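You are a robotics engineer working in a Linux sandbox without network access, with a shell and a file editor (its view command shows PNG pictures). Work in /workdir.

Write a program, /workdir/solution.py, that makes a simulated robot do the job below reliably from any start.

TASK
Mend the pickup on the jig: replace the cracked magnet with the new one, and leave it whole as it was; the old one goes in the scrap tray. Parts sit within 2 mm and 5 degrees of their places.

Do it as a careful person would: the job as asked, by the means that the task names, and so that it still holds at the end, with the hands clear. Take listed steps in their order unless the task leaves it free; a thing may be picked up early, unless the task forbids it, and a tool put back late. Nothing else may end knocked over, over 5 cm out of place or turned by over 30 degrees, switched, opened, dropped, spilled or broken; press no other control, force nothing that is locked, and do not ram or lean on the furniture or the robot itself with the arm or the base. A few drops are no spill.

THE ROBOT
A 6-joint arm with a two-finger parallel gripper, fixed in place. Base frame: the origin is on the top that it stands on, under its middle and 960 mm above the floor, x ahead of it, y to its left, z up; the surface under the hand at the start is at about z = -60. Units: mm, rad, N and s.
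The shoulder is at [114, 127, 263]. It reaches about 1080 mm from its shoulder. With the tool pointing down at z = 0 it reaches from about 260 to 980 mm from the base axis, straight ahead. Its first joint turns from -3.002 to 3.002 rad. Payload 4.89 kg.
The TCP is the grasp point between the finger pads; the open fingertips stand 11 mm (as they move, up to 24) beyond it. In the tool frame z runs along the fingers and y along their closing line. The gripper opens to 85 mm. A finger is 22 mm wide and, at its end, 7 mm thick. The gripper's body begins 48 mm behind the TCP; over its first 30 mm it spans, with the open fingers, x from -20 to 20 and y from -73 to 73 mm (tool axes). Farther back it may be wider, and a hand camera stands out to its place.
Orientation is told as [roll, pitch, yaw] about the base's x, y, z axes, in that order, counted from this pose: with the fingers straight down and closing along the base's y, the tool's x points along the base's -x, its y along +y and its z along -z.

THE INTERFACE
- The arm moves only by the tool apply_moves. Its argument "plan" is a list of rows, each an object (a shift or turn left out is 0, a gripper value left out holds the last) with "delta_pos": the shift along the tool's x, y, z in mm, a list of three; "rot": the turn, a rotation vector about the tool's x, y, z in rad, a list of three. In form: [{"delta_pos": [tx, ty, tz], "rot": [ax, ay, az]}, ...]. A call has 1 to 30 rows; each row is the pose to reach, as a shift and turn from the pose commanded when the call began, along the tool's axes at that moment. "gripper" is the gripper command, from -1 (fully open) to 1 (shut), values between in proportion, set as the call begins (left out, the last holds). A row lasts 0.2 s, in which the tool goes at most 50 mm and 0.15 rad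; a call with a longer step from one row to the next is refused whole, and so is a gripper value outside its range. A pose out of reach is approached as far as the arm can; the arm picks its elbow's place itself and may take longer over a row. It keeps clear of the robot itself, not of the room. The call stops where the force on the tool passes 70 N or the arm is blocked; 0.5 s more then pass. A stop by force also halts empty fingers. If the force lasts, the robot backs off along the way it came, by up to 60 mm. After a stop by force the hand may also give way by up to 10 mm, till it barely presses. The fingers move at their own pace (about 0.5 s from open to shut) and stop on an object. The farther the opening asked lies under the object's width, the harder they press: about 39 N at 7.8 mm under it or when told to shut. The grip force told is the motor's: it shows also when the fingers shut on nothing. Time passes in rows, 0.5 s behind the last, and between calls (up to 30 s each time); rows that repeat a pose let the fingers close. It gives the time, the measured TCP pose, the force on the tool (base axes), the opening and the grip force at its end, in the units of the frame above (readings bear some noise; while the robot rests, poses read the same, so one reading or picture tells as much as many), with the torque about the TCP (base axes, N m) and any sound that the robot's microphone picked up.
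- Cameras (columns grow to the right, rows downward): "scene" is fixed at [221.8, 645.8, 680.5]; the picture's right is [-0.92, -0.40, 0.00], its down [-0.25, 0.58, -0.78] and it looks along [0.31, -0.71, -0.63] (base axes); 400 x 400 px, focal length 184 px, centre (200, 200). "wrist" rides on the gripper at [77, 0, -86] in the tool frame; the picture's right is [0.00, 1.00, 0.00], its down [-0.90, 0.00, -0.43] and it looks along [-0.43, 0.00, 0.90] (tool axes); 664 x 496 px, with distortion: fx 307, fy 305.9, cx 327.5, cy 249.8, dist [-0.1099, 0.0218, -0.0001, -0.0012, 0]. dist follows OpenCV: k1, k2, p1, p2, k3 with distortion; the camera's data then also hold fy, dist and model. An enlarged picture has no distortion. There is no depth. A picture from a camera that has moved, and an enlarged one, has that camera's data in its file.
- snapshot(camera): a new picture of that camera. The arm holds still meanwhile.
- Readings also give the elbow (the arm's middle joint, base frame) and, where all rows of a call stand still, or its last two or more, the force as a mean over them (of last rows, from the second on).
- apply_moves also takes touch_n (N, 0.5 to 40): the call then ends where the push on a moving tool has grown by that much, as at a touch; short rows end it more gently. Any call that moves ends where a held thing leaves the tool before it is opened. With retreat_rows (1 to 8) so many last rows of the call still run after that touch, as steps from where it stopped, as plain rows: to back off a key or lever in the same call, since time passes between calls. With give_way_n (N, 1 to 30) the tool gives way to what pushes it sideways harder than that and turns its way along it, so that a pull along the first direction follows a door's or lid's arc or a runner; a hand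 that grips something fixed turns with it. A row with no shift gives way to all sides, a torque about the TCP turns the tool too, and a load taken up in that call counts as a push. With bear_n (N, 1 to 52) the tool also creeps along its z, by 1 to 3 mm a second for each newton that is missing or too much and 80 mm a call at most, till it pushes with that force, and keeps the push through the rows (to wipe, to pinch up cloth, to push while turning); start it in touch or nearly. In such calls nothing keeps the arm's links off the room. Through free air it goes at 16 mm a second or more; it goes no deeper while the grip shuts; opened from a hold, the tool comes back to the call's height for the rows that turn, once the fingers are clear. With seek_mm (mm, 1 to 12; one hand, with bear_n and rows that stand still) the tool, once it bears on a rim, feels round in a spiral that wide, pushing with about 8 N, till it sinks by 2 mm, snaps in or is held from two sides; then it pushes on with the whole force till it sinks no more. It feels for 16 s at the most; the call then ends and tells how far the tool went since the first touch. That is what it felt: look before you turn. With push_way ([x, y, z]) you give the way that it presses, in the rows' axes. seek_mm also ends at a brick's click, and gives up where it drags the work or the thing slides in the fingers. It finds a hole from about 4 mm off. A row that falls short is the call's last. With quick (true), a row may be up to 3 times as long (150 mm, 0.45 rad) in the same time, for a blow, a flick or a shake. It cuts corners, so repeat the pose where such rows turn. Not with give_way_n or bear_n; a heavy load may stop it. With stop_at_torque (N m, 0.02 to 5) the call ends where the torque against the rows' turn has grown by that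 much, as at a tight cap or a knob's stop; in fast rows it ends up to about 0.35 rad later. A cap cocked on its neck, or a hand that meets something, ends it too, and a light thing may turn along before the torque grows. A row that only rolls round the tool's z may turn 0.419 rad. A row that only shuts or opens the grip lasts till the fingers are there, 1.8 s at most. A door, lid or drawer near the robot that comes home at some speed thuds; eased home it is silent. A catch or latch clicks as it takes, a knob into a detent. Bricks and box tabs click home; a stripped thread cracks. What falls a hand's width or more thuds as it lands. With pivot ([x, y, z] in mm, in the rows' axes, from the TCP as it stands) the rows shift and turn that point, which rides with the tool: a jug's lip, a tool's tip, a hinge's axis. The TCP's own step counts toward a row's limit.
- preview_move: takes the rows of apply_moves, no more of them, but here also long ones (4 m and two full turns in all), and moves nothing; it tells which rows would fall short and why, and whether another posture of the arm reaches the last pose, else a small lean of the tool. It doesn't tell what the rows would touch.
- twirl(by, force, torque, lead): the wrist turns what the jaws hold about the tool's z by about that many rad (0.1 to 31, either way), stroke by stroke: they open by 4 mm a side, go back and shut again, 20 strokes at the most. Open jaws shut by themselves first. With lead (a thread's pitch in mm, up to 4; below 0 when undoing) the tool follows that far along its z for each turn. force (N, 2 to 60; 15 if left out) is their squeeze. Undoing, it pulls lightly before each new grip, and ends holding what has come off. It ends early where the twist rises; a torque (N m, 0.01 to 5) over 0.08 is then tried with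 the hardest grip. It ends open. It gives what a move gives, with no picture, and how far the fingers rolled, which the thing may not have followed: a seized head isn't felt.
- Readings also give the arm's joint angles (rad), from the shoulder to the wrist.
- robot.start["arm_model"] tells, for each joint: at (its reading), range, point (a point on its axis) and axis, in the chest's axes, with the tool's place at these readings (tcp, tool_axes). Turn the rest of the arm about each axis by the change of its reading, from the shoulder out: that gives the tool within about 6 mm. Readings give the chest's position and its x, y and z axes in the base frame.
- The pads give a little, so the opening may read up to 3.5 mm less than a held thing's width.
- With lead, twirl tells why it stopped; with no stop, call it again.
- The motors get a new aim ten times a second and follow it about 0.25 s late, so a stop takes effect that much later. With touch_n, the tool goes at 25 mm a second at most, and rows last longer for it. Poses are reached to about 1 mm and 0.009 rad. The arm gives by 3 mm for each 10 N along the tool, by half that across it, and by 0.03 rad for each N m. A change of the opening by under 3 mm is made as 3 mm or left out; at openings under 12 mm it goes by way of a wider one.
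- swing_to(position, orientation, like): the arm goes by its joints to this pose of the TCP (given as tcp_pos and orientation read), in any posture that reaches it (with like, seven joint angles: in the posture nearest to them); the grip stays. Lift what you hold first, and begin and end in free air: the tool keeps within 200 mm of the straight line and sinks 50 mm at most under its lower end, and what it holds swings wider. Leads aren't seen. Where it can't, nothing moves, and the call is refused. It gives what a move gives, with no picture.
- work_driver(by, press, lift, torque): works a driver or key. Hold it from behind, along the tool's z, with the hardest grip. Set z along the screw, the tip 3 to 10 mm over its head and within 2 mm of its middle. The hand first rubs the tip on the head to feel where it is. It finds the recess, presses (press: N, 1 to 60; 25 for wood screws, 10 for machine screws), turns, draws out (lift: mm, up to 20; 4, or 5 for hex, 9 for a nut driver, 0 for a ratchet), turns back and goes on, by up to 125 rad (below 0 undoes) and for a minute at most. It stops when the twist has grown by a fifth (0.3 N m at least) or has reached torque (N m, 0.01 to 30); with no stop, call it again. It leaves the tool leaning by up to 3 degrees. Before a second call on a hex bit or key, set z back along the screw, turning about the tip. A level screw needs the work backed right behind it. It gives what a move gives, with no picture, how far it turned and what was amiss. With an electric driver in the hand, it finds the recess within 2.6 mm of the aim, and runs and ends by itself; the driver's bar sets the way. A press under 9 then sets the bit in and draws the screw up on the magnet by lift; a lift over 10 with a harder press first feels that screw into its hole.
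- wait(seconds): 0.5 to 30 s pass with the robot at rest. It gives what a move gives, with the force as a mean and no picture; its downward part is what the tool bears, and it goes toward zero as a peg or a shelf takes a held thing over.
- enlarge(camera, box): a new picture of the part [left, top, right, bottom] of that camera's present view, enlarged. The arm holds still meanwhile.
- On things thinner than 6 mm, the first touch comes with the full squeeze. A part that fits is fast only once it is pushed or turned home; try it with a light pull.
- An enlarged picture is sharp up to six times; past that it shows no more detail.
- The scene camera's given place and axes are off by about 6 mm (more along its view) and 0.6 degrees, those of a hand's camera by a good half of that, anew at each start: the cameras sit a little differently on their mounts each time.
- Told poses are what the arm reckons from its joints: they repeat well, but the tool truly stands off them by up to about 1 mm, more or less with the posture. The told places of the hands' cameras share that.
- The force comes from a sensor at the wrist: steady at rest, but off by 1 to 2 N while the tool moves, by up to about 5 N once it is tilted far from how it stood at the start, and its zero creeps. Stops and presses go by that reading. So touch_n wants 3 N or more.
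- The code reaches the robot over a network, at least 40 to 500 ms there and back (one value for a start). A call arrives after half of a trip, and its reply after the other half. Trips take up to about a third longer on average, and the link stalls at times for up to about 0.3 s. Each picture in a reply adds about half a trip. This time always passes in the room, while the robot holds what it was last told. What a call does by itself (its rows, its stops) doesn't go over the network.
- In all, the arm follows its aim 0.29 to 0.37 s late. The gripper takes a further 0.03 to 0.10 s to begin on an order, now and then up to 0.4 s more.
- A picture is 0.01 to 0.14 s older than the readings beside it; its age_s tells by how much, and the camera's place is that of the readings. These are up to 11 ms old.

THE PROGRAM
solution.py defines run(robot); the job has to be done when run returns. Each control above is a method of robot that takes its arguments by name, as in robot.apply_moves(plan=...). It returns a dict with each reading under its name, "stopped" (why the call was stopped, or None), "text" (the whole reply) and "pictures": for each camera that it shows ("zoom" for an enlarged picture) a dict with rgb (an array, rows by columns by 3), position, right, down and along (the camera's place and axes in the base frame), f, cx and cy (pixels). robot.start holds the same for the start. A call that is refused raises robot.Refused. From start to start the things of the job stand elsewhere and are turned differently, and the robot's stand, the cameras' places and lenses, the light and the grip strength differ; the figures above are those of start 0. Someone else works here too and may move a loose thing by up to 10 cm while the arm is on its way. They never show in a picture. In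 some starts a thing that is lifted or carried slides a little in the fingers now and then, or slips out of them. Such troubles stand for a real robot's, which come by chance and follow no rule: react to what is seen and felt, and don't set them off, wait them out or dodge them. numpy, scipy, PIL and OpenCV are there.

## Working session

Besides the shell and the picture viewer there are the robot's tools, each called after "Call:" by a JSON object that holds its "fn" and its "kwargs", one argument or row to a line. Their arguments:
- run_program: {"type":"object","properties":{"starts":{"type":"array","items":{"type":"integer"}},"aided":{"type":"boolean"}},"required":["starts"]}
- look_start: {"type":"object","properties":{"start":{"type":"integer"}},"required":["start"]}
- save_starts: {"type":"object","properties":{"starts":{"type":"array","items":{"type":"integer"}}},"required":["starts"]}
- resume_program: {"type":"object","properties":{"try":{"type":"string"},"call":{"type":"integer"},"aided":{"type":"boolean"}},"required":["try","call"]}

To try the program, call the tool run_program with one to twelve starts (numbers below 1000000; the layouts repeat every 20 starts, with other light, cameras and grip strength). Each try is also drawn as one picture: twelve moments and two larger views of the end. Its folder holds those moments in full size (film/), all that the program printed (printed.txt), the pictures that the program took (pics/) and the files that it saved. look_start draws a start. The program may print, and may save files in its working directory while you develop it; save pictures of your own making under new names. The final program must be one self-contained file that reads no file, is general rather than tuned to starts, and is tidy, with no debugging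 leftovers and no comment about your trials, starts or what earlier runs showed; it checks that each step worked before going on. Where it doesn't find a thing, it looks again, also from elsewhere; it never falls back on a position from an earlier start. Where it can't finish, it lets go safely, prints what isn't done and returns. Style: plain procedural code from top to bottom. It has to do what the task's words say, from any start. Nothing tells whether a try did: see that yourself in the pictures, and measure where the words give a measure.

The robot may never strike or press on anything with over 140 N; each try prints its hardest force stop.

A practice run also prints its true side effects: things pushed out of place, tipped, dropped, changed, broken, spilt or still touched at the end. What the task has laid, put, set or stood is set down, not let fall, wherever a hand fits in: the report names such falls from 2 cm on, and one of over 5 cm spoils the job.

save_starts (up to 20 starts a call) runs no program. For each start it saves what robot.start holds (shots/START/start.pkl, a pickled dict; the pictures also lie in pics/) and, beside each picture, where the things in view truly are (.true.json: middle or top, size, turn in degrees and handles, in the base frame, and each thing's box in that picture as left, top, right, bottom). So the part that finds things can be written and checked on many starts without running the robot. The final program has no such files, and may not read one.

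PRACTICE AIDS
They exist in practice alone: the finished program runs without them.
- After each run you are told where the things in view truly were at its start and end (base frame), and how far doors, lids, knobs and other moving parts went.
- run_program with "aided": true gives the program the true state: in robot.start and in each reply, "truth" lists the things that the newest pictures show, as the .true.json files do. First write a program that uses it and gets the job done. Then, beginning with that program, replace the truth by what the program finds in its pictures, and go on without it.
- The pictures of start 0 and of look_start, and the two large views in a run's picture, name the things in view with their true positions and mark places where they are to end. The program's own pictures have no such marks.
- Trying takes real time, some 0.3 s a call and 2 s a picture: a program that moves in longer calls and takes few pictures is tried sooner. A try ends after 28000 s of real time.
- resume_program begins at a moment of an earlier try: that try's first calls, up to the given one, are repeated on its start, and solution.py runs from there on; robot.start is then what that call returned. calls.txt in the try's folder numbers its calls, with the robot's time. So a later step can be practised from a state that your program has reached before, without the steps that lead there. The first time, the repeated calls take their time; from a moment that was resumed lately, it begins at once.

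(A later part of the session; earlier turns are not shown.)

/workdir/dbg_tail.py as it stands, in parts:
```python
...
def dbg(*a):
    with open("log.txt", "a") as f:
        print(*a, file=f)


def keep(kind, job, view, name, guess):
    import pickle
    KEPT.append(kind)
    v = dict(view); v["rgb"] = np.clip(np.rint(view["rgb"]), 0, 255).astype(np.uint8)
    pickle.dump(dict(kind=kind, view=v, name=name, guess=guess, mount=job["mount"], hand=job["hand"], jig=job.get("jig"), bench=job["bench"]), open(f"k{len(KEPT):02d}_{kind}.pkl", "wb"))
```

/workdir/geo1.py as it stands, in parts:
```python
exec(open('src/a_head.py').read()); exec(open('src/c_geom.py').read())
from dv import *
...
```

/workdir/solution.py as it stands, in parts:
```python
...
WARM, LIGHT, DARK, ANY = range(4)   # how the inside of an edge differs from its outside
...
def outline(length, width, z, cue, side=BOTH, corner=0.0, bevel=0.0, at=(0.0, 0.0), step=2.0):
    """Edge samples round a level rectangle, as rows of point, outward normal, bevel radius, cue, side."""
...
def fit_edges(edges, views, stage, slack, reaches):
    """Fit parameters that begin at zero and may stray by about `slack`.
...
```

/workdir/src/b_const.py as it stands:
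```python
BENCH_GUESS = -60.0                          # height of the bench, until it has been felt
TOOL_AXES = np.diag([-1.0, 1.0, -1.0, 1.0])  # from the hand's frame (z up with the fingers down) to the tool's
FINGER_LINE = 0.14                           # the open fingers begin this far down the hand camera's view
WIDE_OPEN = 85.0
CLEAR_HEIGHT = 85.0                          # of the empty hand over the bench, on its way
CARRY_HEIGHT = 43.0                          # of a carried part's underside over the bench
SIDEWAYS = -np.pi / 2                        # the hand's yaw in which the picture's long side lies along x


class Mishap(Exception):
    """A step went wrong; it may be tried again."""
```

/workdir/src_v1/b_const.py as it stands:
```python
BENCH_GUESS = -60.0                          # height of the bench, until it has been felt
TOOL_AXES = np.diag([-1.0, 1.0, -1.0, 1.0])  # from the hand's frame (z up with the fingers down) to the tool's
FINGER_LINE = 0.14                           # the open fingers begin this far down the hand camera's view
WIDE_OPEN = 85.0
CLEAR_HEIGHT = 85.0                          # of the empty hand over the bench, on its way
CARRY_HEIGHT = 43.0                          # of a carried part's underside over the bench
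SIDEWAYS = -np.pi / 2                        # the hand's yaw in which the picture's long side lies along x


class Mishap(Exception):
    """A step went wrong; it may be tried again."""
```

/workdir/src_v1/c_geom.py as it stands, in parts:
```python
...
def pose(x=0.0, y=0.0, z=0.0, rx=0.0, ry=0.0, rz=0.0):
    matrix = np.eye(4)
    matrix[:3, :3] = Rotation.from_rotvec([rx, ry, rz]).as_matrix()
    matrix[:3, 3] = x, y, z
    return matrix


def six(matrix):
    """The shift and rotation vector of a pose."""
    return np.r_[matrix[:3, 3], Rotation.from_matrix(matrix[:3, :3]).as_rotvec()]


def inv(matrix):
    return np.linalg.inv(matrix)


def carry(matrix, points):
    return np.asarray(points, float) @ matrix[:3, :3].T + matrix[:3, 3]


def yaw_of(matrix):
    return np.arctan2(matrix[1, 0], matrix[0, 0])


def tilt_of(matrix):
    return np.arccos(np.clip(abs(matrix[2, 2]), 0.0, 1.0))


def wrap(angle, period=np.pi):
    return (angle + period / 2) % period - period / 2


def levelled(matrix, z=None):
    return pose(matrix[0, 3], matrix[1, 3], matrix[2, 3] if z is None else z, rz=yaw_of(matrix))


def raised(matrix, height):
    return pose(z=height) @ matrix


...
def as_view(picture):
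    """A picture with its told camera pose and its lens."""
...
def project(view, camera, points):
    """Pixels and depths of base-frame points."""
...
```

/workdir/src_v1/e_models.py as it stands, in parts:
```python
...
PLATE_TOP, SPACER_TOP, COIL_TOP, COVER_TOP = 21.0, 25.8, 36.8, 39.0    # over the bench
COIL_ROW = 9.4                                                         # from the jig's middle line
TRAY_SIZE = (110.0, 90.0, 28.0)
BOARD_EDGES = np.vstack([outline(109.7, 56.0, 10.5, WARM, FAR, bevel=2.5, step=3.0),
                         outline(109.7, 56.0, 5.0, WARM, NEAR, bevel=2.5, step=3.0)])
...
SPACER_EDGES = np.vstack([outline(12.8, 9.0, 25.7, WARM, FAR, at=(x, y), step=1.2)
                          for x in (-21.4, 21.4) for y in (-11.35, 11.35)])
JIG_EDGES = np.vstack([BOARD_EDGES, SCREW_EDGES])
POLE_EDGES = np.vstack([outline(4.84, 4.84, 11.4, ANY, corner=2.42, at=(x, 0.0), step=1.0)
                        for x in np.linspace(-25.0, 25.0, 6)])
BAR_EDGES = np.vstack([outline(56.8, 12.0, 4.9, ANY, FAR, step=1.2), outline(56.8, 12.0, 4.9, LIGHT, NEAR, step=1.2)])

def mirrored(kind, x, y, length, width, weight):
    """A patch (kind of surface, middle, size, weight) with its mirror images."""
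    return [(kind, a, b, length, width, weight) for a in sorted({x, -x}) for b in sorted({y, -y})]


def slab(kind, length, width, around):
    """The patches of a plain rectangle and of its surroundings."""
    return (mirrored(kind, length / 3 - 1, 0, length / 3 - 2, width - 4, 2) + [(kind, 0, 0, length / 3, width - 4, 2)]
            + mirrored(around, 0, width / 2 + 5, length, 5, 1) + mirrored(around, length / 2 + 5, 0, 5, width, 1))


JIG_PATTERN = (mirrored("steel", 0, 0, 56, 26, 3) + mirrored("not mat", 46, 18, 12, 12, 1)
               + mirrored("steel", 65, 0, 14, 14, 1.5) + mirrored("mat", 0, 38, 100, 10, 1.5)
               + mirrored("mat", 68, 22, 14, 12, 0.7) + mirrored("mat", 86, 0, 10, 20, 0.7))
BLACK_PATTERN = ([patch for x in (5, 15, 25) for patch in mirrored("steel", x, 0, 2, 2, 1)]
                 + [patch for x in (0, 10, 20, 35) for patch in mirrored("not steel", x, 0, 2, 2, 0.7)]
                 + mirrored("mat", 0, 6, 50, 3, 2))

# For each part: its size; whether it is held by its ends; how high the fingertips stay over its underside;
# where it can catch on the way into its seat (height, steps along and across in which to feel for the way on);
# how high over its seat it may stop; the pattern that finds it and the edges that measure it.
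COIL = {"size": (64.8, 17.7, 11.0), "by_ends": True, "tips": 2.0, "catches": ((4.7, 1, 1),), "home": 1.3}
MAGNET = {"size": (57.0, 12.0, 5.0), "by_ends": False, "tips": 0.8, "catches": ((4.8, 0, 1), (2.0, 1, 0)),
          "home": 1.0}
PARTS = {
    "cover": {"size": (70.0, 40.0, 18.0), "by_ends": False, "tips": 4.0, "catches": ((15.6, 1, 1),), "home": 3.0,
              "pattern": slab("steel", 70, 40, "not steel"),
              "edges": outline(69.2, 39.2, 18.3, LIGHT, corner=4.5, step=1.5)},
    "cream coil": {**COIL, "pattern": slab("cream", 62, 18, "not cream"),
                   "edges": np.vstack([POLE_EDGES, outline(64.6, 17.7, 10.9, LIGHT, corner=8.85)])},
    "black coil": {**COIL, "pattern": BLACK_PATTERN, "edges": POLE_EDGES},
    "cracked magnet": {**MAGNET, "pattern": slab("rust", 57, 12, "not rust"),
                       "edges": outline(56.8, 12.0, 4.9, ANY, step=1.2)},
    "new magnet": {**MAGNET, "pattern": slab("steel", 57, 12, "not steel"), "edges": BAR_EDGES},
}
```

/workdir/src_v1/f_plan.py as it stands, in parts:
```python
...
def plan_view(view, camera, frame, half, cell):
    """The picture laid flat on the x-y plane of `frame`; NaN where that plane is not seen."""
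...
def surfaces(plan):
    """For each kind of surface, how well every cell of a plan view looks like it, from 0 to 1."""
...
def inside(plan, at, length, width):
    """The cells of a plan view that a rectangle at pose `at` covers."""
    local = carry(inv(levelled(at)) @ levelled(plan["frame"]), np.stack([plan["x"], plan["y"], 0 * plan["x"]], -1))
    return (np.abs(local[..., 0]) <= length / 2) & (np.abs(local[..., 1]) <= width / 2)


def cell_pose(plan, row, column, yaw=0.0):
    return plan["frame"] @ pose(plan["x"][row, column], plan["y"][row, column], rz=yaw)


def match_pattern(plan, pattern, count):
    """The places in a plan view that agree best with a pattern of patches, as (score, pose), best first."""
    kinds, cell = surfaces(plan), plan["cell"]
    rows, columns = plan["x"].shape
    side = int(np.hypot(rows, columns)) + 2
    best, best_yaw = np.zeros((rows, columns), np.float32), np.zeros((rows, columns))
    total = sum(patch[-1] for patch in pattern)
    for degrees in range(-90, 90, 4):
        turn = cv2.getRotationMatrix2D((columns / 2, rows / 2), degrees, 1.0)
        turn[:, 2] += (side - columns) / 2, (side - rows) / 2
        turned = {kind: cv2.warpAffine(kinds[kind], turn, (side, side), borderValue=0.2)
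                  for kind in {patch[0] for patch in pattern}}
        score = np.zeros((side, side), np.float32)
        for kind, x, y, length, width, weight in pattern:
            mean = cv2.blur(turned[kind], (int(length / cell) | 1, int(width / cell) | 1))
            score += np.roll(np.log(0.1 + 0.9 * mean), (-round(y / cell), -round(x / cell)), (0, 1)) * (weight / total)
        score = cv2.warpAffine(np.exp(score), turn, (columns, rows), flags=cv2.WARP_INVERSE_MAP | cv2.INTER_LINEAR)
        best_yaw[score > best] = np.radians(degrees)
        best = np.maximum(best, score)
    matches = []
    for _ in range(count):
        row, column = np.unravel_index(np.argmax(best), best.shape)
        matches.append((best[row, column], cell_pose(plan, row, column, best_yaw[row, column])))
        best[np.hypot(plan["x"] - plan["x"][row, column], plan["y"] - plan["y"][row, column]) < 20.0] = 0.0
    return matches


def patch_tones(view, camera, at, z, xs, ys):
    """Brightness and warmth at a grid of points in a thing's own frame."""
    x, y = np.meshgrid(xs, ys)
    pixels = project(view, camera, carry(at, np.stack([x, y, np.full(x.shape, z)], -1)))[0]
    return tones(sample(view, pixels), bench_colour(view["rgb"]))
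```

```bash
cd /workdir && python3 - <<'P'
import pickle,numpy as np
np.set_printoptions(precision=0,suppress=True)
for s in range(20):
    T=pickle.load(open(f'runs/01{s//10}_start{s}/truth.pkl','rb'))
    c=np.array(T['pickup cover']['centre'])
    print(s,c,{k:(np.array(T[k]['centre'])-[c[0],c[1],-60]).round().astype(int).tolist() for k in ('new magnet','scrap tray','magnet rest') if k in T})
P
echo; cat runs/01[357]*/log.txt | grep '^seated' | sed -E 's/\[[^]]*\]//g' | awk '{k=$2" "($3~/^[a-z]/?$3:""); v=($3~/^[a-z]/?$4:$3); a[k]=a[k]" "v} END{for(k in a) print k":"a[k]}'
echo; cat runs/01[357]*/log.txt | grep '^lower' | awk '{printf "%s ", $3}'; echo; grep -h 'left the' runs/01*/log.txt | cut -c1-260
```

```text
0 [555. 160. -30.] {'new magnet': [-102, 82, 3], 'scrap tray': [-221, -38, 14], 'magnet rest': [150, 40, 7]}
1 [605. 160. -30.] {'new magnet': [93, 96, 3], 'scrap tray': [-234, -63, 14], 'magnet rest': [150, 40, 7]}
2 [755. 160. -30.] {'new magnet': [132, 15, 5], 'scrap tray': [-180, -104, 14], 'magnet rest': [132, -22, 7]}
3 [555. 110. -30.] {'new magnet': [64, -18, 10], 'scrap tray': [-165, -11, 14], 'magnet rest': [150, 40, 7]}
4 [655. 160. -30.] {'new magnet': [156, 27, 5], 'scrap tray': [-237, -26, 14], 'magnet rest': [175, -7, 7]}
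5 [655. 160. -30.] {'new magnet': [-87, 87, 3], 'scrap tray': [-169, -26, 14], 'magnet rest': [150, 40, 7]}
6 [605. 210. -30.] {'new magnet': [33, 87, 3], 'scrap tray': [-160, -37, 14], 'magnet rest': [150, 40, 7]}
7 [555. 260. -30.] {'new magnet': [109, 37, 7], 'scrap tray': [-168, -82, 14], 'magnet rest': [139, 58, 7]}
8 [755. 210. -30.] {'new magnet': [58, 66, 3], 'scrap tray': [-232, -78, 14], 'magnet rest': [150, 40, 7]}
9 [655. 160. -30.] {'new magnet': [-52, 94, 3], 'scrap tray': [-240, -116, 14], 'magnet rest': [150, 40, 7]}
10 [605. 210. -30.] {'new magnet': [-35, 88, 3], 'scrap tray': [-171, 17, 14], 'magnet rest': [150, 40, 7]}
11 [755. 210. -30.] {'new magnet': [2, 104, 3], 'scrap tray': [-224, -44, 14], 'magnet rest': [150, 40, 7]}
12 [705.  60. -30.] {'new magnet': [-150, -79, 3], 'scrap tray': [-250, 34, 14], 'magnet rest': [150, 40, 7]}
13 [655. 110. -30.] {'new magnet': [122, -15, 3], 'scrap tray': [-157, 48, 14], 'magnet rest': [150, 40, 7]}
14 [655.  60. -30.] {'new magnet': [214, 93, 3], 'scrap tray': [-163, -7, 14], 'magnet rest': [150, 40, 7]}
15 [555. 110. -30.] {'new magnet': [58, 84, 3], 'scrap tray': [-183, -44, 14], 'magnet rest': [150, 40, 7]}
16 [705. 110. -30.] {'new magnet': [-78, 97, 3], 'scrap tray': [-218, -114, 14], 'magnet rest': [150, 40, 7]}
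17 [755. 110. -30.] {'new magnet': [-70, 15, 6], 'scrap tray': [-258, 31, 14], 'magnet rest': [150, 40, 7]}
18 [655. 210. -30.] {'new magnet': [129, -22, 3], 'scrap tray': [-137, -98, 14], 'magnet rest': [150, 40, 7]}
19 [705.  60. -30.] {'new magnet': [36, 93, 3], 'scrap tray': [-210, -92, 14], 'magnet rest': [150, 40, 7]}

black coil: 1.0 1.0 1.0 1.0 1.0 1.0 1.0 1.0 1.0 1.0 1.0 1.0 1.0 1.0 1.0 1.0 1.0 1.0 1.0 1.0 1.0 1.0 1.0 1.0 1.0 1.0 0.26 0.26 1.0
cream coil: 0.93 0.95 0.95 0.97 0.99 0.99 0.99 0.98 0.98 0.97 0.98 0.98 0.84 0.88 0.99 0.98 0.98 0.92 0.88 0.98 0.98 0.99 0.99 0.98 0.97 0.95 0.97
new magnet: 0.68 0.88 0.86 0.86 0.85 0.76 0.83 0.78 0.87 0.91 0.82 0.78
cover : 0.66 0.68 0.81 0.76 0.9 0.88 0.91 0.91 0.92 0.78 0.9 0.91 0.78 0.78 0.83 0.92 0.88 0.73 0.71 0.92 0.9 0.92 0.84 0.89 0.92 0.77 0.78 0.81
cracked magnet: 0.62 0.65 0.61 0.57 0.87 0.7 0.55 0.8 0.64 0.73 0.82 0.55 0.84 0.62 0.56

4.27 2.17 0.07 -0.13 4.28 2.28 0.18 5.17 2.57 0.27 0.17 15.57 15.07 15.67 15.47 14.57 12.97 10.77 8.27 5.47 3.17 1.17 1.07 5.69 2.49 0.69 0.51 0.45 1.57 0.23 -0.03 0.43 16.0 14.8 3.0 -0.12 0.01 0.28 16.21 14.51 13.81 2.01 1.27 5.25 2.65 0.45 0.13 0.46 1.47 4.45 1.85 -0.25 0.07 0.05 15.0 0.8 1.76 0.16 0.11 2.85 -0.05 1.33 0.45 0.21 -0.03 1.46 5.29 0.39 -0.09 -0.15 15.73 14.93 14.23 13.23 0.86 5.1 0.4 0.38 -0.04 1.3 4.78 2.28 0.38 0.37 0.56 15.31 14.41 13.71 1.11 5.08 2.08 0.28 0.37 4.65 0.55 1.49 
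  move [605.686 210.213   7.764   0.006  -0.001  -0.009] -> [524.8, 157.6, 7.6] [0.003, 0.001, -0.009] [0.7, 0.9, 0.3] [-0.1, 0.08, 0.01] 0.0 stopped in row 6: the held thing left the tool; the commande 640.6 []
  move [654.795 159.977   9.383   0.      0.     -0.016] -> [654.7, 160.5, 9.4] [0.003, -0.002, -0.016] [0.0, 0.0, 0.4] [0.01, 0.0, 0.01] 1.6 stopped in row 6: the held thing left the tool; the commande 87.5 []
  move [573.488  63.957 -35.1    -0.002   0.     -1.584] -> [573.6, 64.4, -25.0] [0.0, 0.002, -1.585] [-0.4, -0.1, 1.7] [0.04, 0.02, 0.03] 0.0 stopped in row 8: the held thing left the tool; the commande 195.9 []
  move [573.488  63.957  25.1    -0.002   0.     -1.584] -> [573.4, 64.5, -8.9] [0.0, 0.002, -1.585] [-0.5, 0.1, -0.6] [-0.02, -0.07, 0.01] 0.0 stopped in row 3: the held thing left the tool; the commande 197.0 []
```

```bash
cd /workdir && python3 - <<'P'
import re
s=open('src/e_models.py').read()
head=s[:s.index('def mirrored')]
new=head+'''def mirrored(kind, x, y, length, width, weight):
    """A patch (kind of surface, middle, size, weight) with its mirror images."""
    return [(kind, a, b, length, width, weight) for a in sorted({x, -x}) for b in sorted({y, -y})]


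def slab(kind, length, width):
    """The patches of a plain rectangle: its face, its edges and its surroundings."""
    patches = mirrored("end edge", length / 2, 0, 1, width / 2, 1.2)
    for x in (0, length / 3 - 2):
        patches += mirrored(kind, x, 0, length / 4, max(width - 4, 1), 2)
        patches += mirrored("side edge", x, width / 2, length / 4, 1, 0.7)
    return (patches + mirrored("not " + kind, 0, width / 2 + 4, length, 3, 0.3)
            + mirrored("not " + kind, length / 2 + 4, 0, 3, width, 0.3))


def magnet(name, kind, edges):
    """A bar magnet, with the form that it has when it stands on a long edge and has to be toppled."""
    on_edge = {"name": name, "size": (57.0, 5.0, 12.0), "by_ends": True, "tips": 5.0, "lean": 0.65,
               "pattern": slab(kind, 57, 5), "edges": outline(56.8, 5.0, 11.9, ANY, step=1.2)}
    return {"name": name, "size": (57.0, 12.0, 5.0), "by_ends": False, "tips": 0.8, "on edge": on_edge,
            "rim": 4.8, "catches": ((3.4, "across"), (0.7, "along")), "proud": 1.0, "probes": (-15.0, 15.0),
            "pattern": slab(kind, 57, 12), "edges": edges}


JIG_PATTERN = (mirrored("steel", 0, 0, 56, 26, 3) + mirrored("not mat", 46, 18, 12, 12, 1)
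               + mirrored("steel", 65, 0, 14, 14, 1.5) + mirrored("mat", 0, 38, 100, 10, 1.5)
               + mirrored("mat", 68, 22, 14, 12, 0.7) + mirrored("mat", 86, 0, 10, 20, 0.7))
BLACK_PATTERN = ([patch for x in (5, 15, 25) for patch in mirrored("steel", x, 0, 2, 2, 1)]
                 + [patch for x in (0, 10, 20) for patch in mirrored("not steel", x, 0, 2, 2, 0.7)]
                 + mirrored("mat", 0, 6, 50, 3, 2))

# A part has a size, a pattern that finds it and edges that measure it. It is held by its ends or by its sides,
# with the fingertips `tips` over its underside. On the way into its seat it meets a rim; `catches` tells, from
# which height on, in what way to feel for the way on. Seated, it may stand `proud` at the places `probes`.
COIL = {"size": (64.8, 17.7, 11.0), "by_ends": True, "tips": 2.0,
        "rim": 4.7, "catches": ((3.0, "round"),), "proud": 1.8, "probes": (0.0,)}
COVER = {"name": "cover", "size": (70.0, 40.0, 18.0), "by_ends": False, "tips": 4.0,
         "rim": 15.8, "catches": ((12.0, "round"),), "proud": 3.0, "probes": (0.0,),
         "pattern": slab("steel", 70, 40), "edges": outline(69.2, 39.2, 18.3, LIGHT, corner=4.5, step=1.5)}
CREAM_COIL = {**COIL, "name": "cream coil", "pattern": slab("cream", 64, 18),
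              "edges": np.vstack([POLE_EDGES, outline(64.6, 17.7, 10.9, LIGHT, corner=8.85)])}
BLACK_COIL = {**COIL, "name": "black coil", "pattern": BLACK_PATTERN, "edges": POLE_EDGES}
OLD_MAGNET = magnet("cracked magnet", "rust", outline(56.8, 12.0, 4.9, ANY, step=1.2))
NEW_MAGNET = magnet("new magnet", "steel", BAR_EDGES)
PARTS = (COVER, CREAM_COIL, BLACK_COIL, OLD_MAGNET, NEW_MAGNET)
'''
open('src/e_models.py','w').write(new)

s=open('src/f_plan.py').read()
a=s.index('def match_pattern'); b=s.index('def patch_tones')
s=s[:a]+'''def edge_kinds(plan):
    """A function of a yaw that tells where a plan view has edges along and across that direction, from 0 to 1."""
    down, right = np.nan_to_num(np.gradient(np.log(plan["rgb"] + 20.0), axis=(0, 1)))
    even, odd = (right ** 2 - down ** 2).mean(-1), 2 * (right * down).mean(-1)
    near = np.ones((int(3.0 / plan["cell"]) | 1,) * 2)

    def kinds(yaw):
        lengthwise = (even * np.cos(2 * yaw) + odd * np.sin(2 * yaw)).astype(np.float32)
        return {kind: cv2.dilate(np.clip(np.sqrt(np.maximum(sign * lengthwise, 0.0)) / 0.04 - 0.5, 0.0, 1.0), near)
                for kind, sign in (("end edge", 1), ("side edge", -1))}

    return kinds


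def match_pattern(plan, pattern, count):
    """The places in a plan view that agree best with a pattern of patches, as (score, pose), best first."""
    kinds, edges_at, cell = surfaces(plan), edge_kinds(plan), plan["cell"]
    rows, columns = plan["x"].shape
    side = int(np.hypot(rows, columns)) + 2
    best, best_yaw = np.zeros((rows, columns), np.float32), np.zeros((rows, columns))
    total = sum(patch[-1] for patch in pattern)
    for degrees in range(-90, 90, 4):
        turn = cv2.getRotationMatrix2D((columns / 2, rows / 2), degrees, 1.0)
        turn[:, 2] += (side - columns) / 2, (side - rows) / 2
        kinds.update(edges_at(np.radians(degrees)))
        turned = {kind: cv2.warpAffine(kinds[kind], turn, (side, side), borderValue=0.2)
                  for kind in {patch[0] for patch in pattern}}
        score = np.zeros((side, side), np.float32)
        for kind, x, y, length, width, weight in pattern:
            mean = cv2.blur(turned[kind], (int(length / cell) | 1, int(width / cell) | 1))
            score += np.roll(np.log(0.1 + 0.9 * mean), (-round(y / cell), -round(x / cell)), (0, 1)) * (weight / total)
        score = cv2.warpAffine(np.exp(score), turn, (columns, rows), flags=cv2.WARP_INVERSE_MAP | cv2.INTER_LINEAR)
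        best_yaw[score > best] = np.radians(degrees)
        best = np.maximum(best, score)
    matches = []
    for _ in range(count):
        row, column = np.unravel_index(np.argmax(best), best.shape)
        matches.append((best[row, column], cell_pose(plan, row, column, best_yaw[row, column])))
        best[np.hypot(plan["x"] - plan["x"][row, column], plan["y"] - plan["y"][row, column]) < 12.0] = 0.0
    return matches


'''+s[b:]
open('src/f_plan.py','w').write(s)

s=open('src/c_geom.py').read()
s=s.replace('''def tilt_of(matrix):
    return np.arccos(np.clip(abs(matrix[2, 2]), 0.0, 1.0))
''','''def apart(first, second):
    """The distance between two poses, seen from above."""
    return np.hypot(*(first - second)[:2, 3])
''')
open('src/c_geom.py','w').write(s)
P
cat > src/g_move.py <<'P'
# ---------------------------------------------------------------- moving the hand

def euler_pose(values):
    matrix = pose(*values[:3])
    matrix[:3, :3] = Rotation.from_euler("xyz", values[3:]).as_matrix()
    return matrix


def euler_values(matrix):
    return np.r_[matrix[:3, 3], Rotation.from_matrix(matrix[:3, :3]).as_euler("xyz")]


def note(job, reading):
    """Keep a reading, and notice when the part in the hand has gone."""
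    job["hand"] = euler_pose(np.r_[reading["tcp_pos"], reading["orientation"]])
    job["width"] = reading["grip_width"]
    job["force"] = np.array(reading["force"], float)
    job["snapped"] = any(line.startswith("heard") and "snap" in line for line in reading["text"].splitlines())
    held = job["held"]
    if held and (job["width"] < held["width"] - 4.0 or "left the tool" in (reading["stopped"] or "")):
        job["held"] = None
        job["places"][held["part"]["name"]] = levelled(job["hand"] @ held["pose"], job["bench"])
        raise Mishap(f"the {held['part']['name']} left the fingers")


def move(job, target, step=40.0, touch=None):
    """Go straight to a pose in rows of `step` mm. With `touch` (N), stop at a touch and tell whether one came."""
    start = euler_values(job["aim"])
    change = euler_values(target) - start
    count = max(1, int(np.ceil(max(np.linalg.norm(change[:3]) / step, np.linalg.norm(change[3:]) / 0.12))))
    to_rest = step > 4.0 and not touch
    for first in range(0, count, 22):
        aims = [start + change * k / count for k in range(first + 1, min(first + 22, count) + 1)]
        rows = [six(TOOL_AXES @ inv(job["aim"]) @ euler_pose(aim) @ TOOL_AXES) for aim in aims]
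        plan = [{"delta_pos": row[:3].tolist(), "rot": row[3:].tolist()} for row in rows]
        if to_rest:
            plan += plan[-1:] * 4    # the arm lags, and has to stand still for a picture
        plan = sabotage(job, plan)  # DBG
        reading = job["robot"].apply_moves(plan=plan, **({"touch_n": touch} if touch else {}))
        dbg("  move", np.round(euler_values(target), 3), "->", reading["tcp_pos"], reading["orientation"], reading["force"], reading["grip_width"], reading["stopped"] and reading["stopped"][:60], reading["time"], [l for l in reading["text"].splitlines() if l.startswith("heard")])  # DBG
        reading = sabotage_after(job, reading)  # DBG
        reached = np.r_[reading["tcp_pos"], reading["orientation"]]
        if reading["stopped"]:       # the robot's aim stays on the line, as far along it as the hand has come
            aims[-1] = start + change * ((reached - start)[:3] @ change[:3]) / max(change[:3] @ change[:3], 1e-6)
        if to_rest:                  # the hand scatters round the robot's aim, so a reading corrects it only in part
            miss = reached - aims[-1]
            aims[-1] += miss * (1.0 if reading["stopped"] or np.abs(miss / FAR_MISS).max() > 1.0 else 0.3)
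        job["aim"] = euler_pose(aims[-1])
        note(job, reading)
        if reading["stopped"]:
            if touch:
                return True
            raise Mishap(f"the arm stopped short: {reading['stopped']}")
    return False


def shift(job, height, step=40.0, touch=None):
    """Go straight up or down."""
    return move(job, raised(job["aim"], height), step, touch)


def go_to_height(job, z, step=40.0, touch=None):
    return shift(job, z - job["aim"][2, 3], step, touch)


def set_opening(job, width):
    if abs(job["width"] - width) > 1.5:
        still = [{"delta_pos": [0.0, 0.0, 0.0], "rot": [0.0, 0.0, 0.0]}]
        note(job, job["robot"].apply_moves(plan=still, gripper=float(1 - 2 * width / WIDE_OPEN)))


def travel(job, target, opening=WIDE_OPEN):
    """Take the empty hand to a pose, up and over whatever stands on the bench."""
    height = max(job["bench"] + CLEAR_HEIGHT, min(target[2, 3], job["aim"][2, 3]))
    if job["aim"][2, 3] < height - 8.0:
        go_to_height(job, height)
    set_opening(job, opening)
    if target[2, 3] < height - 8.0:
        move(job, raised(target, height - target[2, 3]))
    move(job, target)


def finger_reach(width):
    """How far the fingertips stand beyond the TCP at an opening."""
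    return np.interp(width, [0, 12, 18, 30, 42, 55, 70, 85], [24.0, 24.4, 24.2, 23.3, 22.2, 19.9, 16.2, 11.0])


def lowest_fingertip(hand, width):
    """The height of the lowest corner of the fingertips."""
    corners = [(x, side * (width / 2 + 7.0), -finger_reach(width)) for x in (-11.0, 11.0) for side in (-1, 1)]
    return carry(hand, corners)[:, 2].min()


def feel_down(job, expected, beyond):
    """Go down to a touch, slowly near the height of the hand at which it is expected.

    Tells how far over that height the touch came, which is minus `beyond` if none came. An early touch is tried twice.
    """
    if job["aim"][2, 3] < expected + 6.0 or not go_to_height(job, expected + 5.0, 4.0, touch=4.0):
        if not go_to_height(job, expected - beyond, 1.0, touch=4.0):
            return -beyond
    if job["hand"][2, 3] > expected + 2.0:
        shift(job, 2.0, 1.0)
        if not go_to_height(job, expected - beyond, 1.0, touch=4.5):
            return -beyond
    return job["hand"][2, 3] - expected


# ---------------------------------------------------------------- looking

def camera_of(job, view):
    return view["told"] @ job["mount"]


def viewpoint(job, point, yaw, distance, lean=0.325, aim=0.12):
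    """The pose from which the camera sees a point `aim` rad above its axis, clear of the fingers.

    With the usual lean of the hand, the camera is then straight over the point.
    """
    hand = euler_pose([0.0, 0.0, 0.0, 0.0, lean, yaw])
    hand[:3, 3] = point - carry(hand @ job["camera"], distance * np.array([0.0, -np.sin(aim), np.cos(aim)]))
    return hand


def close_up(job, point, span):
    """An enlarged picture, about `span` mm wide, round a point."""
    pixel, depth = project(job["lens"], job["hand"] @ job["camera"], np.asarray(point, float))
    size = np.array(job["lens"]["rgb"].shape[1::-1])
    half = np.clip(span / 2 * job["lens"]["f"][0] / depth, size[0] / 12, size[0] / 2 - 4) * size / size[0]
    middle = np.clip(pixel, half, size - half)
    reading = job["robot"].enlarge(camera="wrist", box=[int(v) for v in np.r_[middle - half, middle + half]])
    return as_view(reading["pictures"]["zoom"])


def overview(job, x, y, height=370.0):
    """A wide picture from over a point of the bench."""
    x, y = np.array([x, y]) * np.clip(np.hypot(x, y), 380.0, 830.0) / np.hypot(x, y)
    travel(job, viewpoint(job, np.array([x, y, job["bench"]]), SIDEWAYS, height, lean=0.15, aim=0.29))
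    return as_view(job["robot"].snapshot(camera="wrist")["pictures"]["wrist"])


def overviews_round(job, place):
    """Wide pictures from over a place and then from round it, each with the point that it looks at."""
    for dx, dy in ((0, 0), (0, -110), (0, 110), (-150, -30), (150, -30)):
        x, y = place[0, 3] + dx, place[1, 3] + dy
        yield overview(job, x, y), x, y


def fit_pose(job, edges, views, guess, slack, reaches):
    """The pose near `guess` at which a model fits some pictures, and the share of its edges found in the worst."""
    def stage(values, index):
        return camera_of(job, views[index]), guess @ pose(*values)

    values, shares = fit_edges(edges, views, stage, slack, reaches)
    return guess @ pose(*values), shares.min()
P
python3 - <<'P'
s=open('/workdir/src/b_const.py').read()
s=s.replace('''SIDEWAYS =''','''FAR_MISS = np.array([3.0, 3.0, 3.0, 0.03, 0.03, 0.03])   # more than the arm's own scatter round its aim
SIDEWAYS =''')
open('/workdir/src/b_const.py','w').write(s)
P
cat > src/h_find.py <<'P'
# ---------------------------------------------------------------- finding things

ON_THE_LEVEL = (5.0, 5.0, 1e-3, 1e-5, 1e-5, 0.1)    # slack of a pose whose height is known
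ANY_WAY = (5.0, 5.0, 6.0, 0.15, 0.15, 0.1)
A_LITTLE = (0.5, 0.5, 0.5, 0.01, 0.01, 0.01)
FROM_AFAR, FROM_NEAR = (5.0, 3.0, 2.0, 1.2, 0.8, 0.6), (2.0, 1.2, 0.8, 0.6)


def find_jig(job):
    """Sweep the arm's reach for the jig, and measure it from straight above."""
    go_to_height(job, max(job["aim"][2, 3], job["bench"] + 380.0))
    for x, y in ((620, 130), (620, -100), (620, 360), (450, 130), (800, 130), (550, -300), (450, 550)):
        view = overview(job, x, y, 490.0)
        plan = plan_view(view, camera_of(job, view), pose(x, y, job["bench"] + 15.0), (450, 260), 2.5)
        for score, rough in match_pattern(plan, JIG_PATTERN, 2):
            if score < 0.72 or np.hypot(*rough[:2, 3]) > 950.0:
                continue
            travel(job, viewpoint(job, rough[:3, 3], SIDEWAYS, 230.0))
            view = close_up(job, rough[:3, 3], 220.0)
            rough = match_pattern(plan_view(view, camera_of(job, view), levelled(rough), (110, 70), 1.0),
                                  JIG_PATTERN, 1)[0][1]
            jig, share = fit_pose(job, BOARD_EDGES, [view], levelled(rough, job["bench"]),
                                  (8.0, 8.0, 20.0, 1e-5, 1e-5, 0.1), (7.0,) + FROM_AFAR)
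            dbg("jig", score, np.round(six(jig), 3), share)  # DBG
            if share > 0.6:
                return pose(*jig[:3, 3], rz=wrap(yaw_of(jig)))
    raise Mishap("the jig is not in sight")


def calibrate(job, jig):
    """Feel the height of the pickup, then find how the camera sits on its mount from views round the jig."""
    top = jig @ pose(z=COVER_TOP + finger_reach(0.0))
    travel(job, raised(top, 40.0), 0.0)
    over = feel_down(job, top[2, 3] + 4.0, 19.0) + 4.0
    if abs(over) > 14.0:
        raise Mishap("the cover is not at the height at which it was seen")
    jig = raised(jig, over)
    job["bench"] = jig[2, 3]
    shift(job, 50.0)
    middle, views = carry(jig, [0.0, 0.0, 12.0]), []
    for turn, lean in ((1.0, 0.0), (0.0, 0.325), (0.0, -0.1), (-1.0, 0.325), (-1.0, -0.15)):
        travel(job, viewpoint(job, middle, yaw_of(jig) + turn * np.pi / 2, 200.0, lean))
        views.append(close_up(job, middle, 170.0))

    def stage(values, index):
        return views[index]["told"] @ pose(*values[:6]), jig @ pose(values[6], values[7], rz=values[8])

    values, shares = fit_edges(JIG_EDGES, views, stage, (4, 4, 4, 0.008, 0.008, 0.008, 5, 5, 0.03),
                               (9.0, 7.0) + FROM_AFAR)
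    dbg("calib", np.round(values, 4), np.round(six(stage(values, 0)[1]), 3), np.round(shares, 2))  # DBG
    if np.median(shares) < 0.55:
        raise Mishap("the views of the jig do not agree")
    job["mount"], job["jig"] = pose(*values[:6]), stage(values, 0)[1]


def find_tray(job):
    """The pose of the red scrap tray."""
    for view, x, y in overviews_round(job, job["places"].get("tray", job["jig"])):
        plan = plan_view(view, camera_of(job, view), pose(x, y, job["bench"] + 22.0), (380, 200), 2.0)
        red = cv2.morphologyEx((surfaces(plan)["red"] > 0.5).astype(np.uint8), cv2.MORPH_CLOSE, np.ones((3, 3)))
        red = cv2.morphologyEx(red, cv2.MORPH_OPEN, np.ones((7, 7)))
        for contour in cv2.findContours(red, cv2.RETR_EXTERNAL, cv2.CHAIN_APPROX_SIMPLE)[0]:
            (column, row), sides, degrees = cv2.minAreaRect(contour)
            size = np.array(sorted(sides, reverse=True)) * plan["cell"]
            if np.abs(size - TRAY_SIZE - 8.0).max() < 18.0 and cv2.contourArea(contour) > 0.8 * np.prod(sides):
                yaw = wrap(np.radians(degrees + (90 if sides[0] < sides[1] else 0)))
                job["places"]["tray"] = levelled(cell_pose(plan, round(row), round(column), yaw), job["bench"])
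                dbg("tray", np.round(six(job["places"]["tray"]), 2), size)  # DBG
                return job["places"]["tray"]
    raise Mishap("the scrap tray is not in sight")


def middle_of(part, at):
    return carry(at, [0.0, 0.0, part["size"][2]])


def corner_heights(job, part, at):
    """How high over the bench the corners of a part's underside lie."""
    length, width = part["size"][:2]
    corners = [(x * length / 2, y * width / 2, 0.0) for x in (-1, 1) for y in (-1, 1)]
    return carry(at, corners)[:, 2] - job["bench"]


def lies_flat(job, part, at):
    return corner_heights(job, part, at).max() < 2.8


def grip_on(part, by_ends, along=0.0):
    """The hand's pose in a part's frame when it holds the part, and the width that it then holds."""
    width = part["size"][0 if by_ends else 1]
    return pose(along, 0.0, part["tips"] + finger_reach(width), rz=SIDEWAYS if by_ends else 0.0), width


def turned_for_wrist(at, by_ends):
    """Of a part's two poses that look alike, the one that the wrist reaches more easily."""
    return at if abs(wrap(yaw_of(at) - (0.6 if by_ends else 0.0), 2 * np.pi)) <= np.pi / 2 else at @ pose(rz=np.pi)


def view_over_grip(job, part, at, by_ends, height):
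    """A picture from over the pose in which the hand would take a part."""
    travel(job, raised(levelled(at, max(at[2, 3], job["bench"])) @ grip_on(part, by_ends)[0], height))
    return close_up(job, middle_of(part, at), 125.0)


def guess_from_above(job, part, view, place):
    """How well a picture from above shows a part near a place, at any height, and the pose that it seems to have."""
    matches = []
    for height in (0.0, 12.0, 24.0, 36.0):
        frame = pose(*place[:2, 3], job["bench"] + height + part["size"][2])
        matches += match_pattern(plan_view(view, camera_of(job, view), frame, (84, 68), 0.8), part["pattern"], 2)
    best = 0.0, None
    for score, top in sorted(matches, key=lambda match: -match[0])[:5]:
        at, share = fit_pose(job, part["edges"], [view], raised(top, -part["size"][2]), ANY_WAY, FROM_AFAR)
        if score > 0.62 and score * share > best[0]:
            best = score * share, turned_for_wrist(at, part["by_ends"])
    return best


def fit_in_depth(job, part, views, guess):
    """How well pictures from several sides agree on a part near a guess, and on what pose."""
    level = levelled(guess)
    starts = [guess] + [raised(level, rise) for rise in (0.0, 6.0, -6.0, 12.0, -12.0)]
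    starts += [raised(level, rise) @ pose(rx=roll, ry=pitch) for rise in (0.0, 7.0, -7.0)
               for roll, pitch in ((0.0, 0.3), (0.0, -0.3), (0.35, 0.0), (-0.35, 0.0))]
    best = 0.0, None
    for start in starts:
        at = fit_pose(job, part["edges"], views, start, ANY_WAY, FROM_AFAR)[0]
        shares = [fit_pose(job, part["edges"], [view], at, A_LITTLE, FROM_NEAR[1:])[1] for view in views]
        agreement = (np.mean(shares) + np.min(shares)) / 2
        if -2.8 < corner_heights(job, part, at).min() < COVER_TOP + 3.0 and agreement > best[0]:
            best = agreement, at
        if best[0] > 0.85:
            break
    return best


def measure_loose(job, part, place):
    """Measure a part that lies near a place, from above and from two sides.

    Returns the form in which it lies, its pose and the picture from above, or None if it is not there.
    """
    point = np.r_[place[:2, 3], job["bench"] + 10.0]
    travel(job, viewpoint(job, point, SIDEWAYS, 200.0))
    above = close_up(job, point, 185.0)
    keep("above", job, above, part["name"], place)  # DBG
    forms = [part] + ([part["on edge"]] if "on edge" in part else [])
    guesses = [guess_from_above(job, form, above, place) + (form,) for form in forms]
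    dbg("loose", part["name"], [(round(float(g[0]), 2), g[1] is not None and np.round(six(g[1]), 2)) for g in guesses])  # DBG
    for likeness, guess, form in sorted(guesses, key=lambda guess: -guess[0]):
        if likeness < 0.42:
            break
        views = [above] + [view_over_grip(job, form, turned_for_wrist(guess, by_ends), by_ends, 55.0)
                           for by_ends in (not form["by_ends"], form["by_ends"])]
        agreement, at = fit_in_depth(job, form, views, guess)
        for v in views: keep("loose", job, v, part["name"] + ("" if form is part else " on edge"), guess if at is None else at)  # DBG
        dbg("     ", form is part, round(agreement, 2), at is not None and (np.round(six(at), 3), np.round(corner_heights(job, form, at), 1)))  # DBG
        if agreement > 0.55:
            if lies_flat(job, form, at):
                at = fit_pose(job, form["edges"], views[-1:], levelled(at), ON_THE_LEVEL, FROM_NEAR)[0]
                at = levelled(at, job["bench"])
            job["places"][part["name"]] = at
            return form, at, above
    return None


def likely_places(job, part):
    """Places at which to look closely for a loose part: where it was last, then what wide pictures suggest."""
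    last = job["places"].get(part["name"])
    centre, radius = (job["jig"], 300.0) if last is None else (last, 170.0)
    tried = []
    if last is not None:
        yield last
    for view, x, y in overviews_round(job, centre):
        plan = plan_view(view, camera_of(job, view), pose(x, y, job["bench"] + part["size"][2]), (300, 170), 1.25)
        plan["rgb"][~inside(plan, centre, 2 * radius + 80.0, 2 * radius + 80.0)] = np.nan
        matches = match_pattern(plan, part["pattern"], 3)
        keep("wide", job, view, part["name"], plan["frame"])  # DBG
        dbg("seek", part["name"], [(round(float(a), 2), np.round(six(b)[[0, 1, 5]], 1)) for a, b in matches])  # DBG
        for place in [top for score, top in matches if score > 0.78] + [job["jig"]]:
            if apart(place, centre) < radius and all(apart(place, other) > 25.0 for other in tried):
                tried.append(place)
                yield place


def find_loose(job, part):
    """The form in which a loose part lies, its pose and a picture of it from above."""
    for place in likely_places(job, part):
        found = measure_loose(job, part, place)
        if found:
            return found
    raise Mishap(f"the {part['name']} is not in sight")


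def measure_seated(job, part, seat, least_share=0.5):
    """The pose of a part that sits in the pickup, seen from over its grip; None if it is not there."""
    view = view_over_grip(job, part, seat, part["by_ends"], 32.0)
    at, share = fit_pose(job, part["edges"], [view], seat, ON_THE_LEVEL, FROM_NEAR)
    dbg("seated", part["name"], np.round(six(inv(seat) @ at), 3), round(share, 2))  # DBG
    keep("seated", job, view, part["name"], seat)  # DBG
    return at if share > least_share and matches_seat(at, seat) else None


def matches_seat(at, seat):
    return apart(at, seat) < 2.0 and abs(wrap(yaw_of(at) - yaw_of(seat))) < 0.06


def hand_room(part):
    """Length and width of the bench that a part and the open fingers round it take up."""
    length, width = part["size"][:2]
    return (length + 32.0, 28.0) if part["by_ends"] else (length, width + 32.0)


def map_bench(job):
    """Map the bare mat round the jig, and how far it is from the bench's edge and from bulky things."""
    jig = job["jig"]
    view = overview(job, jig[0, 3], jig[1, 3] - 15.0, 400.0)
    plan = plan_view(view, camera_of(job, view), jig, (300, 200), 2.5)
    taken = cv2.morphologyEx((surfaces(plan)["mat"] < 0.5).astype(np.uint8), cv2.MORPH_CLOSE, np.ones((3, 3)))
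    regions = cv2.connectedComponents(1 - taken, connectivity=4)[1]
    near_jig = regions[inside(plan, jig, 200.0, 110.0) & (taken == 0)]
    if not len(near_jig):
        raise Mishap("no bare bench is in sight")
    mat = regions == np.bincount(near_jig).argmax()
    _, blobs, stats, _ = cv2.connectedComponentsWithStats((~mat & ~inside(plan, jig, 160.0, 70.0)).astype(np.uint8))
    bulky = (stats[blobs, cv2.CC_STAT_AREA] * plan["cell"] ** 2 > 6000.0) & (blobs > 0)
    job["map"] = {"plan": plan, "mat": mat & ~inside(plan, jig, 156.0, 62.0),
                  "from bulky": cv2.distanceTransform((~bulky).astype(np.uint8), cv2.DIST_L2, 3) * plan["cell"]}
    keep("map", job, view, "", jig)  # DBG


def free_spot(job, part):
    """A pose near the jig at which a part can be set down and taken again, with room to spare if there is any."""
    plan = job["map"]["plan"]
    free = job["map"]["mat"].copy()
    for other in PARTS:
        if other["name"] != part["name"] and other["name"] in job["places"]:
            free &= ~inside(plan, job["places"][other["name"]], *hand_room(other))
    for spot in job["bad spots"]:
        free &= ~inside(plan, spot, 60.0, 40.0)
    reach = np.linalg.norm(carry(plan["frame"], np.stack([plan["x"], plan["y"], 0 * plan["x"]], -1)), axis=-1)
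    cost = np.full(free.shape, np.inf)
    for margin, berth, penalty in ((10.0, 25.0, 0.0), (7.0, 15.0, 25.0), (4.0, 8.0, 70.0)):
        cells = [int((side + 2 * margin) / plan["cell"]) | 1 for side in hand_room(part)]
        room = (free & (job["map"]["from bulky"] > berth)).astype(np.uint8)
        fits = (cv2.erode(room, np.ones(cells[::-1]), borderValue=0) > 0) & (reach > 330.0) & (reach < 900.0)
        cost = np.where(fits, np.minimum(cost, np.hypot(plan["x"], plan["y"]) + penalty), cost)
    if cost.min() > 320.0:
        raise Mishap(f"there is no room on the bench for the {part['name']}")
    return cell_pose(plan, *np.unravel_index(np.argmin(cost), cost.shape))
P
sed -i 's/^TRAY_SIZE = .*/TRAY_SIZE, TRAY_FLOOR = np.array([110.0, 90.0]), 4.0/' src/e_models.py
cat > src/i_handle.py <<'P'
# ---------------------------------------------------------------- taking and setting down

def close_on(job, part, at, width):
    """Shut the fingers on a part at a known pose, and check that they hold it as they should."""
    opening = job["width"]
    job["places"][part["name"]] = at
    set_opening(job, 0.0)
    if abs(job["width"] - width) > 2.5:
        set_opening(job, opening)
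        raise Mishap(f"the fingers did not get hold of the {part['name']}")
    job["held"] = {"part": part, "width": job["width"], "pose": inv(job["hand"]) @ at}


def take(job, part, at):
    """Grip a level part in its middle. Beside a thin one, the fingertips first feel for what it lies on."""
    grip, width = grip_on(part, part["by_ends"])
    opening = width + 11.0
    set_opening(job, opening)
    move(job, raised(at @ grip, part["size"][2] + 4.0))
    if part["tips"] < 1.0:
        over = feel_down(job, at[2, 3] + finger_reach(opening), 3.0)
        dbg("floor", over)  # DBG
        blocked = abs(over) > 2.0
        if not blocked:
            at = raised(at, over)
            move(job, at @ grip)
    else:
        blocked = move(job, at @ grip, 2.0, touch=5.0)
    if blocked:
        raise Mishap(f"the fingers do not get down beside the {part['name']}")
    close_on(job, part, at, width)


def lift(job):
    """Draw the held part straight up to the height at which it is carried."""
    shift(job, 9.0, 1.5)
    held = job["held"]
    shift(job, max(0.0, CARRY_HEIGHT - corner_heights(job, held["part"], job["hand"] @ held["pose"]).mean()), 8.0)


def carry_over(job, place):
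    """Carry the held part to over a place; returns the hand's pose with the part at that place."""
    hand = place @ inv(job["held"]["pose"])
    move(job, raised(hand, job["bench"] + CARRY_HEIGHT - place[2, 3]), 20.0)
    return hand


def release(job):
    """Open the fingers a little, and draw them up clear of the part."""
    held, job["held"] = job["held"], None
    job["places"][held["part"]["name"]] = levelled(job["hand"] @ held["pose"])
    set_opening(job, held["width"] + 9.0)
    shift(job, held["part"]["size"][2] + 8.0, 6.0)


def set_down(job, place):
    """Set the held part down at a place, by touch. One that stood on edge is set down leaning, so that it topples."""
    part = job["held"]["part"]
    hand = carry_over(job, place @ pose(rx=part.get("lean", 0.0)))
    over = feel_down(job, hand[2, 3] + max(0.0, place[2, 3] - lowest_fingertip(hand, job["width"])), 7.0)
    dbg("set down", part["name"], np.round(six(place), 2), over)  # DBG
    if abs(over) > 6.5:
        job["bad spots"].append(place)
        raise Mishap(f"the {part['name']} does not come to rest where it should")
    release(job)


def park(job):
    """Set the held part down on a free spot of the bench."""
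    set_down(job, free_spot(job, job["held"]["part"]))


def slanted_grip(part, at, by_ends, along):
    """The hand's pose for a part that may lean: the pads lie flat on its faces, and the hand is otherwise upright.

    Also gives the width held and the pose of the part, turned as the wrist needs it.
    """
    turned = turned_for_wrist(at, by_ends)
    grip, width = grip_on(part, by_ends, along * np.sign(turned[:3, 0] @ at[:3, 0]))
    hand, tips = turned @ grip, pose(z=-finger_reach(width))
    return hand @ tips @ pose(ry=np.arctan2(hand[2, 0], hand[2, 2])) @ inv(tips), width, turned


def ways_to_grip(job, part, at, view):
    """The ways to take a loose part, as (how much hinders the fingers, by its ends, shift along it), best first."""
    length, width, height = part["size"]
    plan = plan_view(view, camera_of(job, view), levelled(at, at[2, 3] + 2.0), (60, 50), 0.5)
    clutter = surfaces(plan)["not mat"] * (1.0 if at[2, 3] < job["bench"] + 18.0 else 0.2)
    x, y = plan["x"], np.abs(plan["y"])
    options = [(True, 0.0, (np.abs(x) > length / 2 + 2) & (np.abs(x) < length / 2 + 14) & (y < 12))]
    if "lean" not in part:
        options += [(False, along, (np.abs(x - along) < 12) & (y > width / 2 + 2) & (y < width / 2 + 14))
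                    for along in (0.0, -6.0, 6.0, -12.0, 12.0, -18.0, 18.0)]
    ways = []
    for by_ends, along, under_fingers in options:
        hand, held_width, _ = slanted_grip(part, at, by_ends, along)
        advance = finger_reach(held_width) - finger_reach(held_width + 9.0)
        short = max(0.0, job["bench"] - lowest_fingertip(hand @ pose(z=-advance), held_width + 9.0))
        cost = clutter[under_fingers].mean() + short / (height - part["tips"]) + abs(along) / 300
        ways.append((cost + 0.05 * (by_ends != part["by_ends"]), by_ends, along))
    return sorted(ways)


def grip_depth(part, at, hand, width):
    """How far, on average, the pad that reaches less far would cover the face of a part."""
    size = np.array(part["size"])
    depths = []
    for side in (-0.5, 0.5):
        tips = carry(inv(at) @ hand, [(x, side * width, -finger_reach(width)) for x in np.linspace(-11, 11, 23)])
        tips = tips[(np.abs(tips[:, :2]) < size[:2] / 2 + 2.5).all(1)]
        depths.append(np.clip(size[2] - tips[:, 2], 0.0, size[2]).sum() / max(len(tips), size[1] * 0.8, 1.0))
    return min(depths)


def take_awkward(job, part, at, ways):
    """Grip a part that leans on something or lies close to it, wherever the fingers get down far enough."""
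    for _, by_ends, along in ways:
        hand, width, turned = slanted_grip(part, at, by_ends, along)
        advance = finger_reach(width) - finger_reach(width + 9.0)
        ready = hand @ pose(z=part["size"][2] + 12.0)
        travel(job, raised(ready, 25.0), width + 9.0)
        if not move(job, ready, 5.0, touch=4.0):
            move(job, hand @ pose(z=-advance - 1.0), 1.0, touch=3.5)
            move(job, job["aim"] @ pose(z=advance + 0.3))
        depth = grip_depth(part, turned, job["hand"], width)
        dbg("awkward", by_ends, along, depth)  # DBG
        if depth > min(0.5 * part["size"][2], 5.0):
            close_on(job, part, turned, width)
            return
        move(job, job["aim"] @ pose(z=part["size"][2] + 12.0), 5.0)
    raise Mishap(f"the fingers find no room beside the {part['name']}")


def lay_out(job, part):
    """Find a loose part and see to it that it lies flat on the bench with room for the fingers; returns its pose."""
    for _ in range(4):
        form, at, view = find_loose(job, part)
        ways = ways_to_grip(job, form, at, view)
        dbg("ways", [(round(float(a), 2), b, c) for a, b, c in ways])  # DBG
        roomy = any(way[0] < 0.08 and way[1:] == (part["by_ends"], 0.0) for way in ways)
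        if form is part and lies_flat(job, part, at) and roomy:
            return at
        take_awkward(job, form, at, ways)
        lift(job)
        park(job)
    raise Mishap(f"the {part['name']} does not lie flat")


# ---------------------------------------------------------------- putting parts into the pickup

def fetch_over(job, part, seat):
    """Take a loose part and bring it over its seat, with pictures of how it sits in the fingers before and after."""
    take(job, part, lay_out(job, part))
    held = job["held"]
    guess = job["hand"] @ held["pose"]
    view = close_up(job, middle_of(part, guess), 105.0)
    slack = (3.0, 3.0, 1e-3, 1e-5, 1e-5, 0.05) if part["by_ends"] else (5.0, 1.0, 1e-3, 1e-5, 1e-5, 0.02)
    at, first_share = fit_pose(job, part["edges"], [view], guess, slack, FROM_AFAR[1:])
    dbg("held", part["name"], np.round(six(inv(guess) @ at), 3), round(first_share, 2))  # DBG
    keep("held", job, view, part["name"], at)  # DBG
    before_camera = inv(camera_of(job, view)) @ at
    held["pose"] = inv(job["hand"]) @ at
    lift(job)
    carry_over(job, seat)
    view = close_up(job, middle_of(part, job["hand"] @ held["pose"]), 105.0)
    guess = camera_of(job, view) @ before_camera
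    at, share = fit_pose(job, part["edges"], [view], guess, (0.05, 0.05, 4.0, 1e-3, 1e-3, 1e-3), FROM_AFAR[1:])
    dbg("over seat", np.round(six(inv(guess) @ at), 3), round(share, 2), np.round(six(inv(seat) @ at), 3))  # DBG
    keep("held", job, view, part["name"], at)  # DBG
    held["pose"] = inv(job["hand"]) @ at
    if share < 0.45 * first_share or guess[2, 3] - at[2, 3] > 0.55 * (part["size"][2] - part["tips"]):
        raise Mishap(f"the {part['name']} has slid in the fingers")


def slide_in(job, direction):
    """Slide a part that has caught to and fro under light pressure; tell whether it dropped in."""
    start, level = job["aim"], job["hand"][2, 3]
    for reach in (0.9, -0.9, 1.8, -1.8, 2.7, -2.7, 3.6, -3.6):
        move(job, pose(*(reach * direction)) @ raised(start, -1.5), 1.0)
        dropped = job["hand"][2, 3] < level - 0.6
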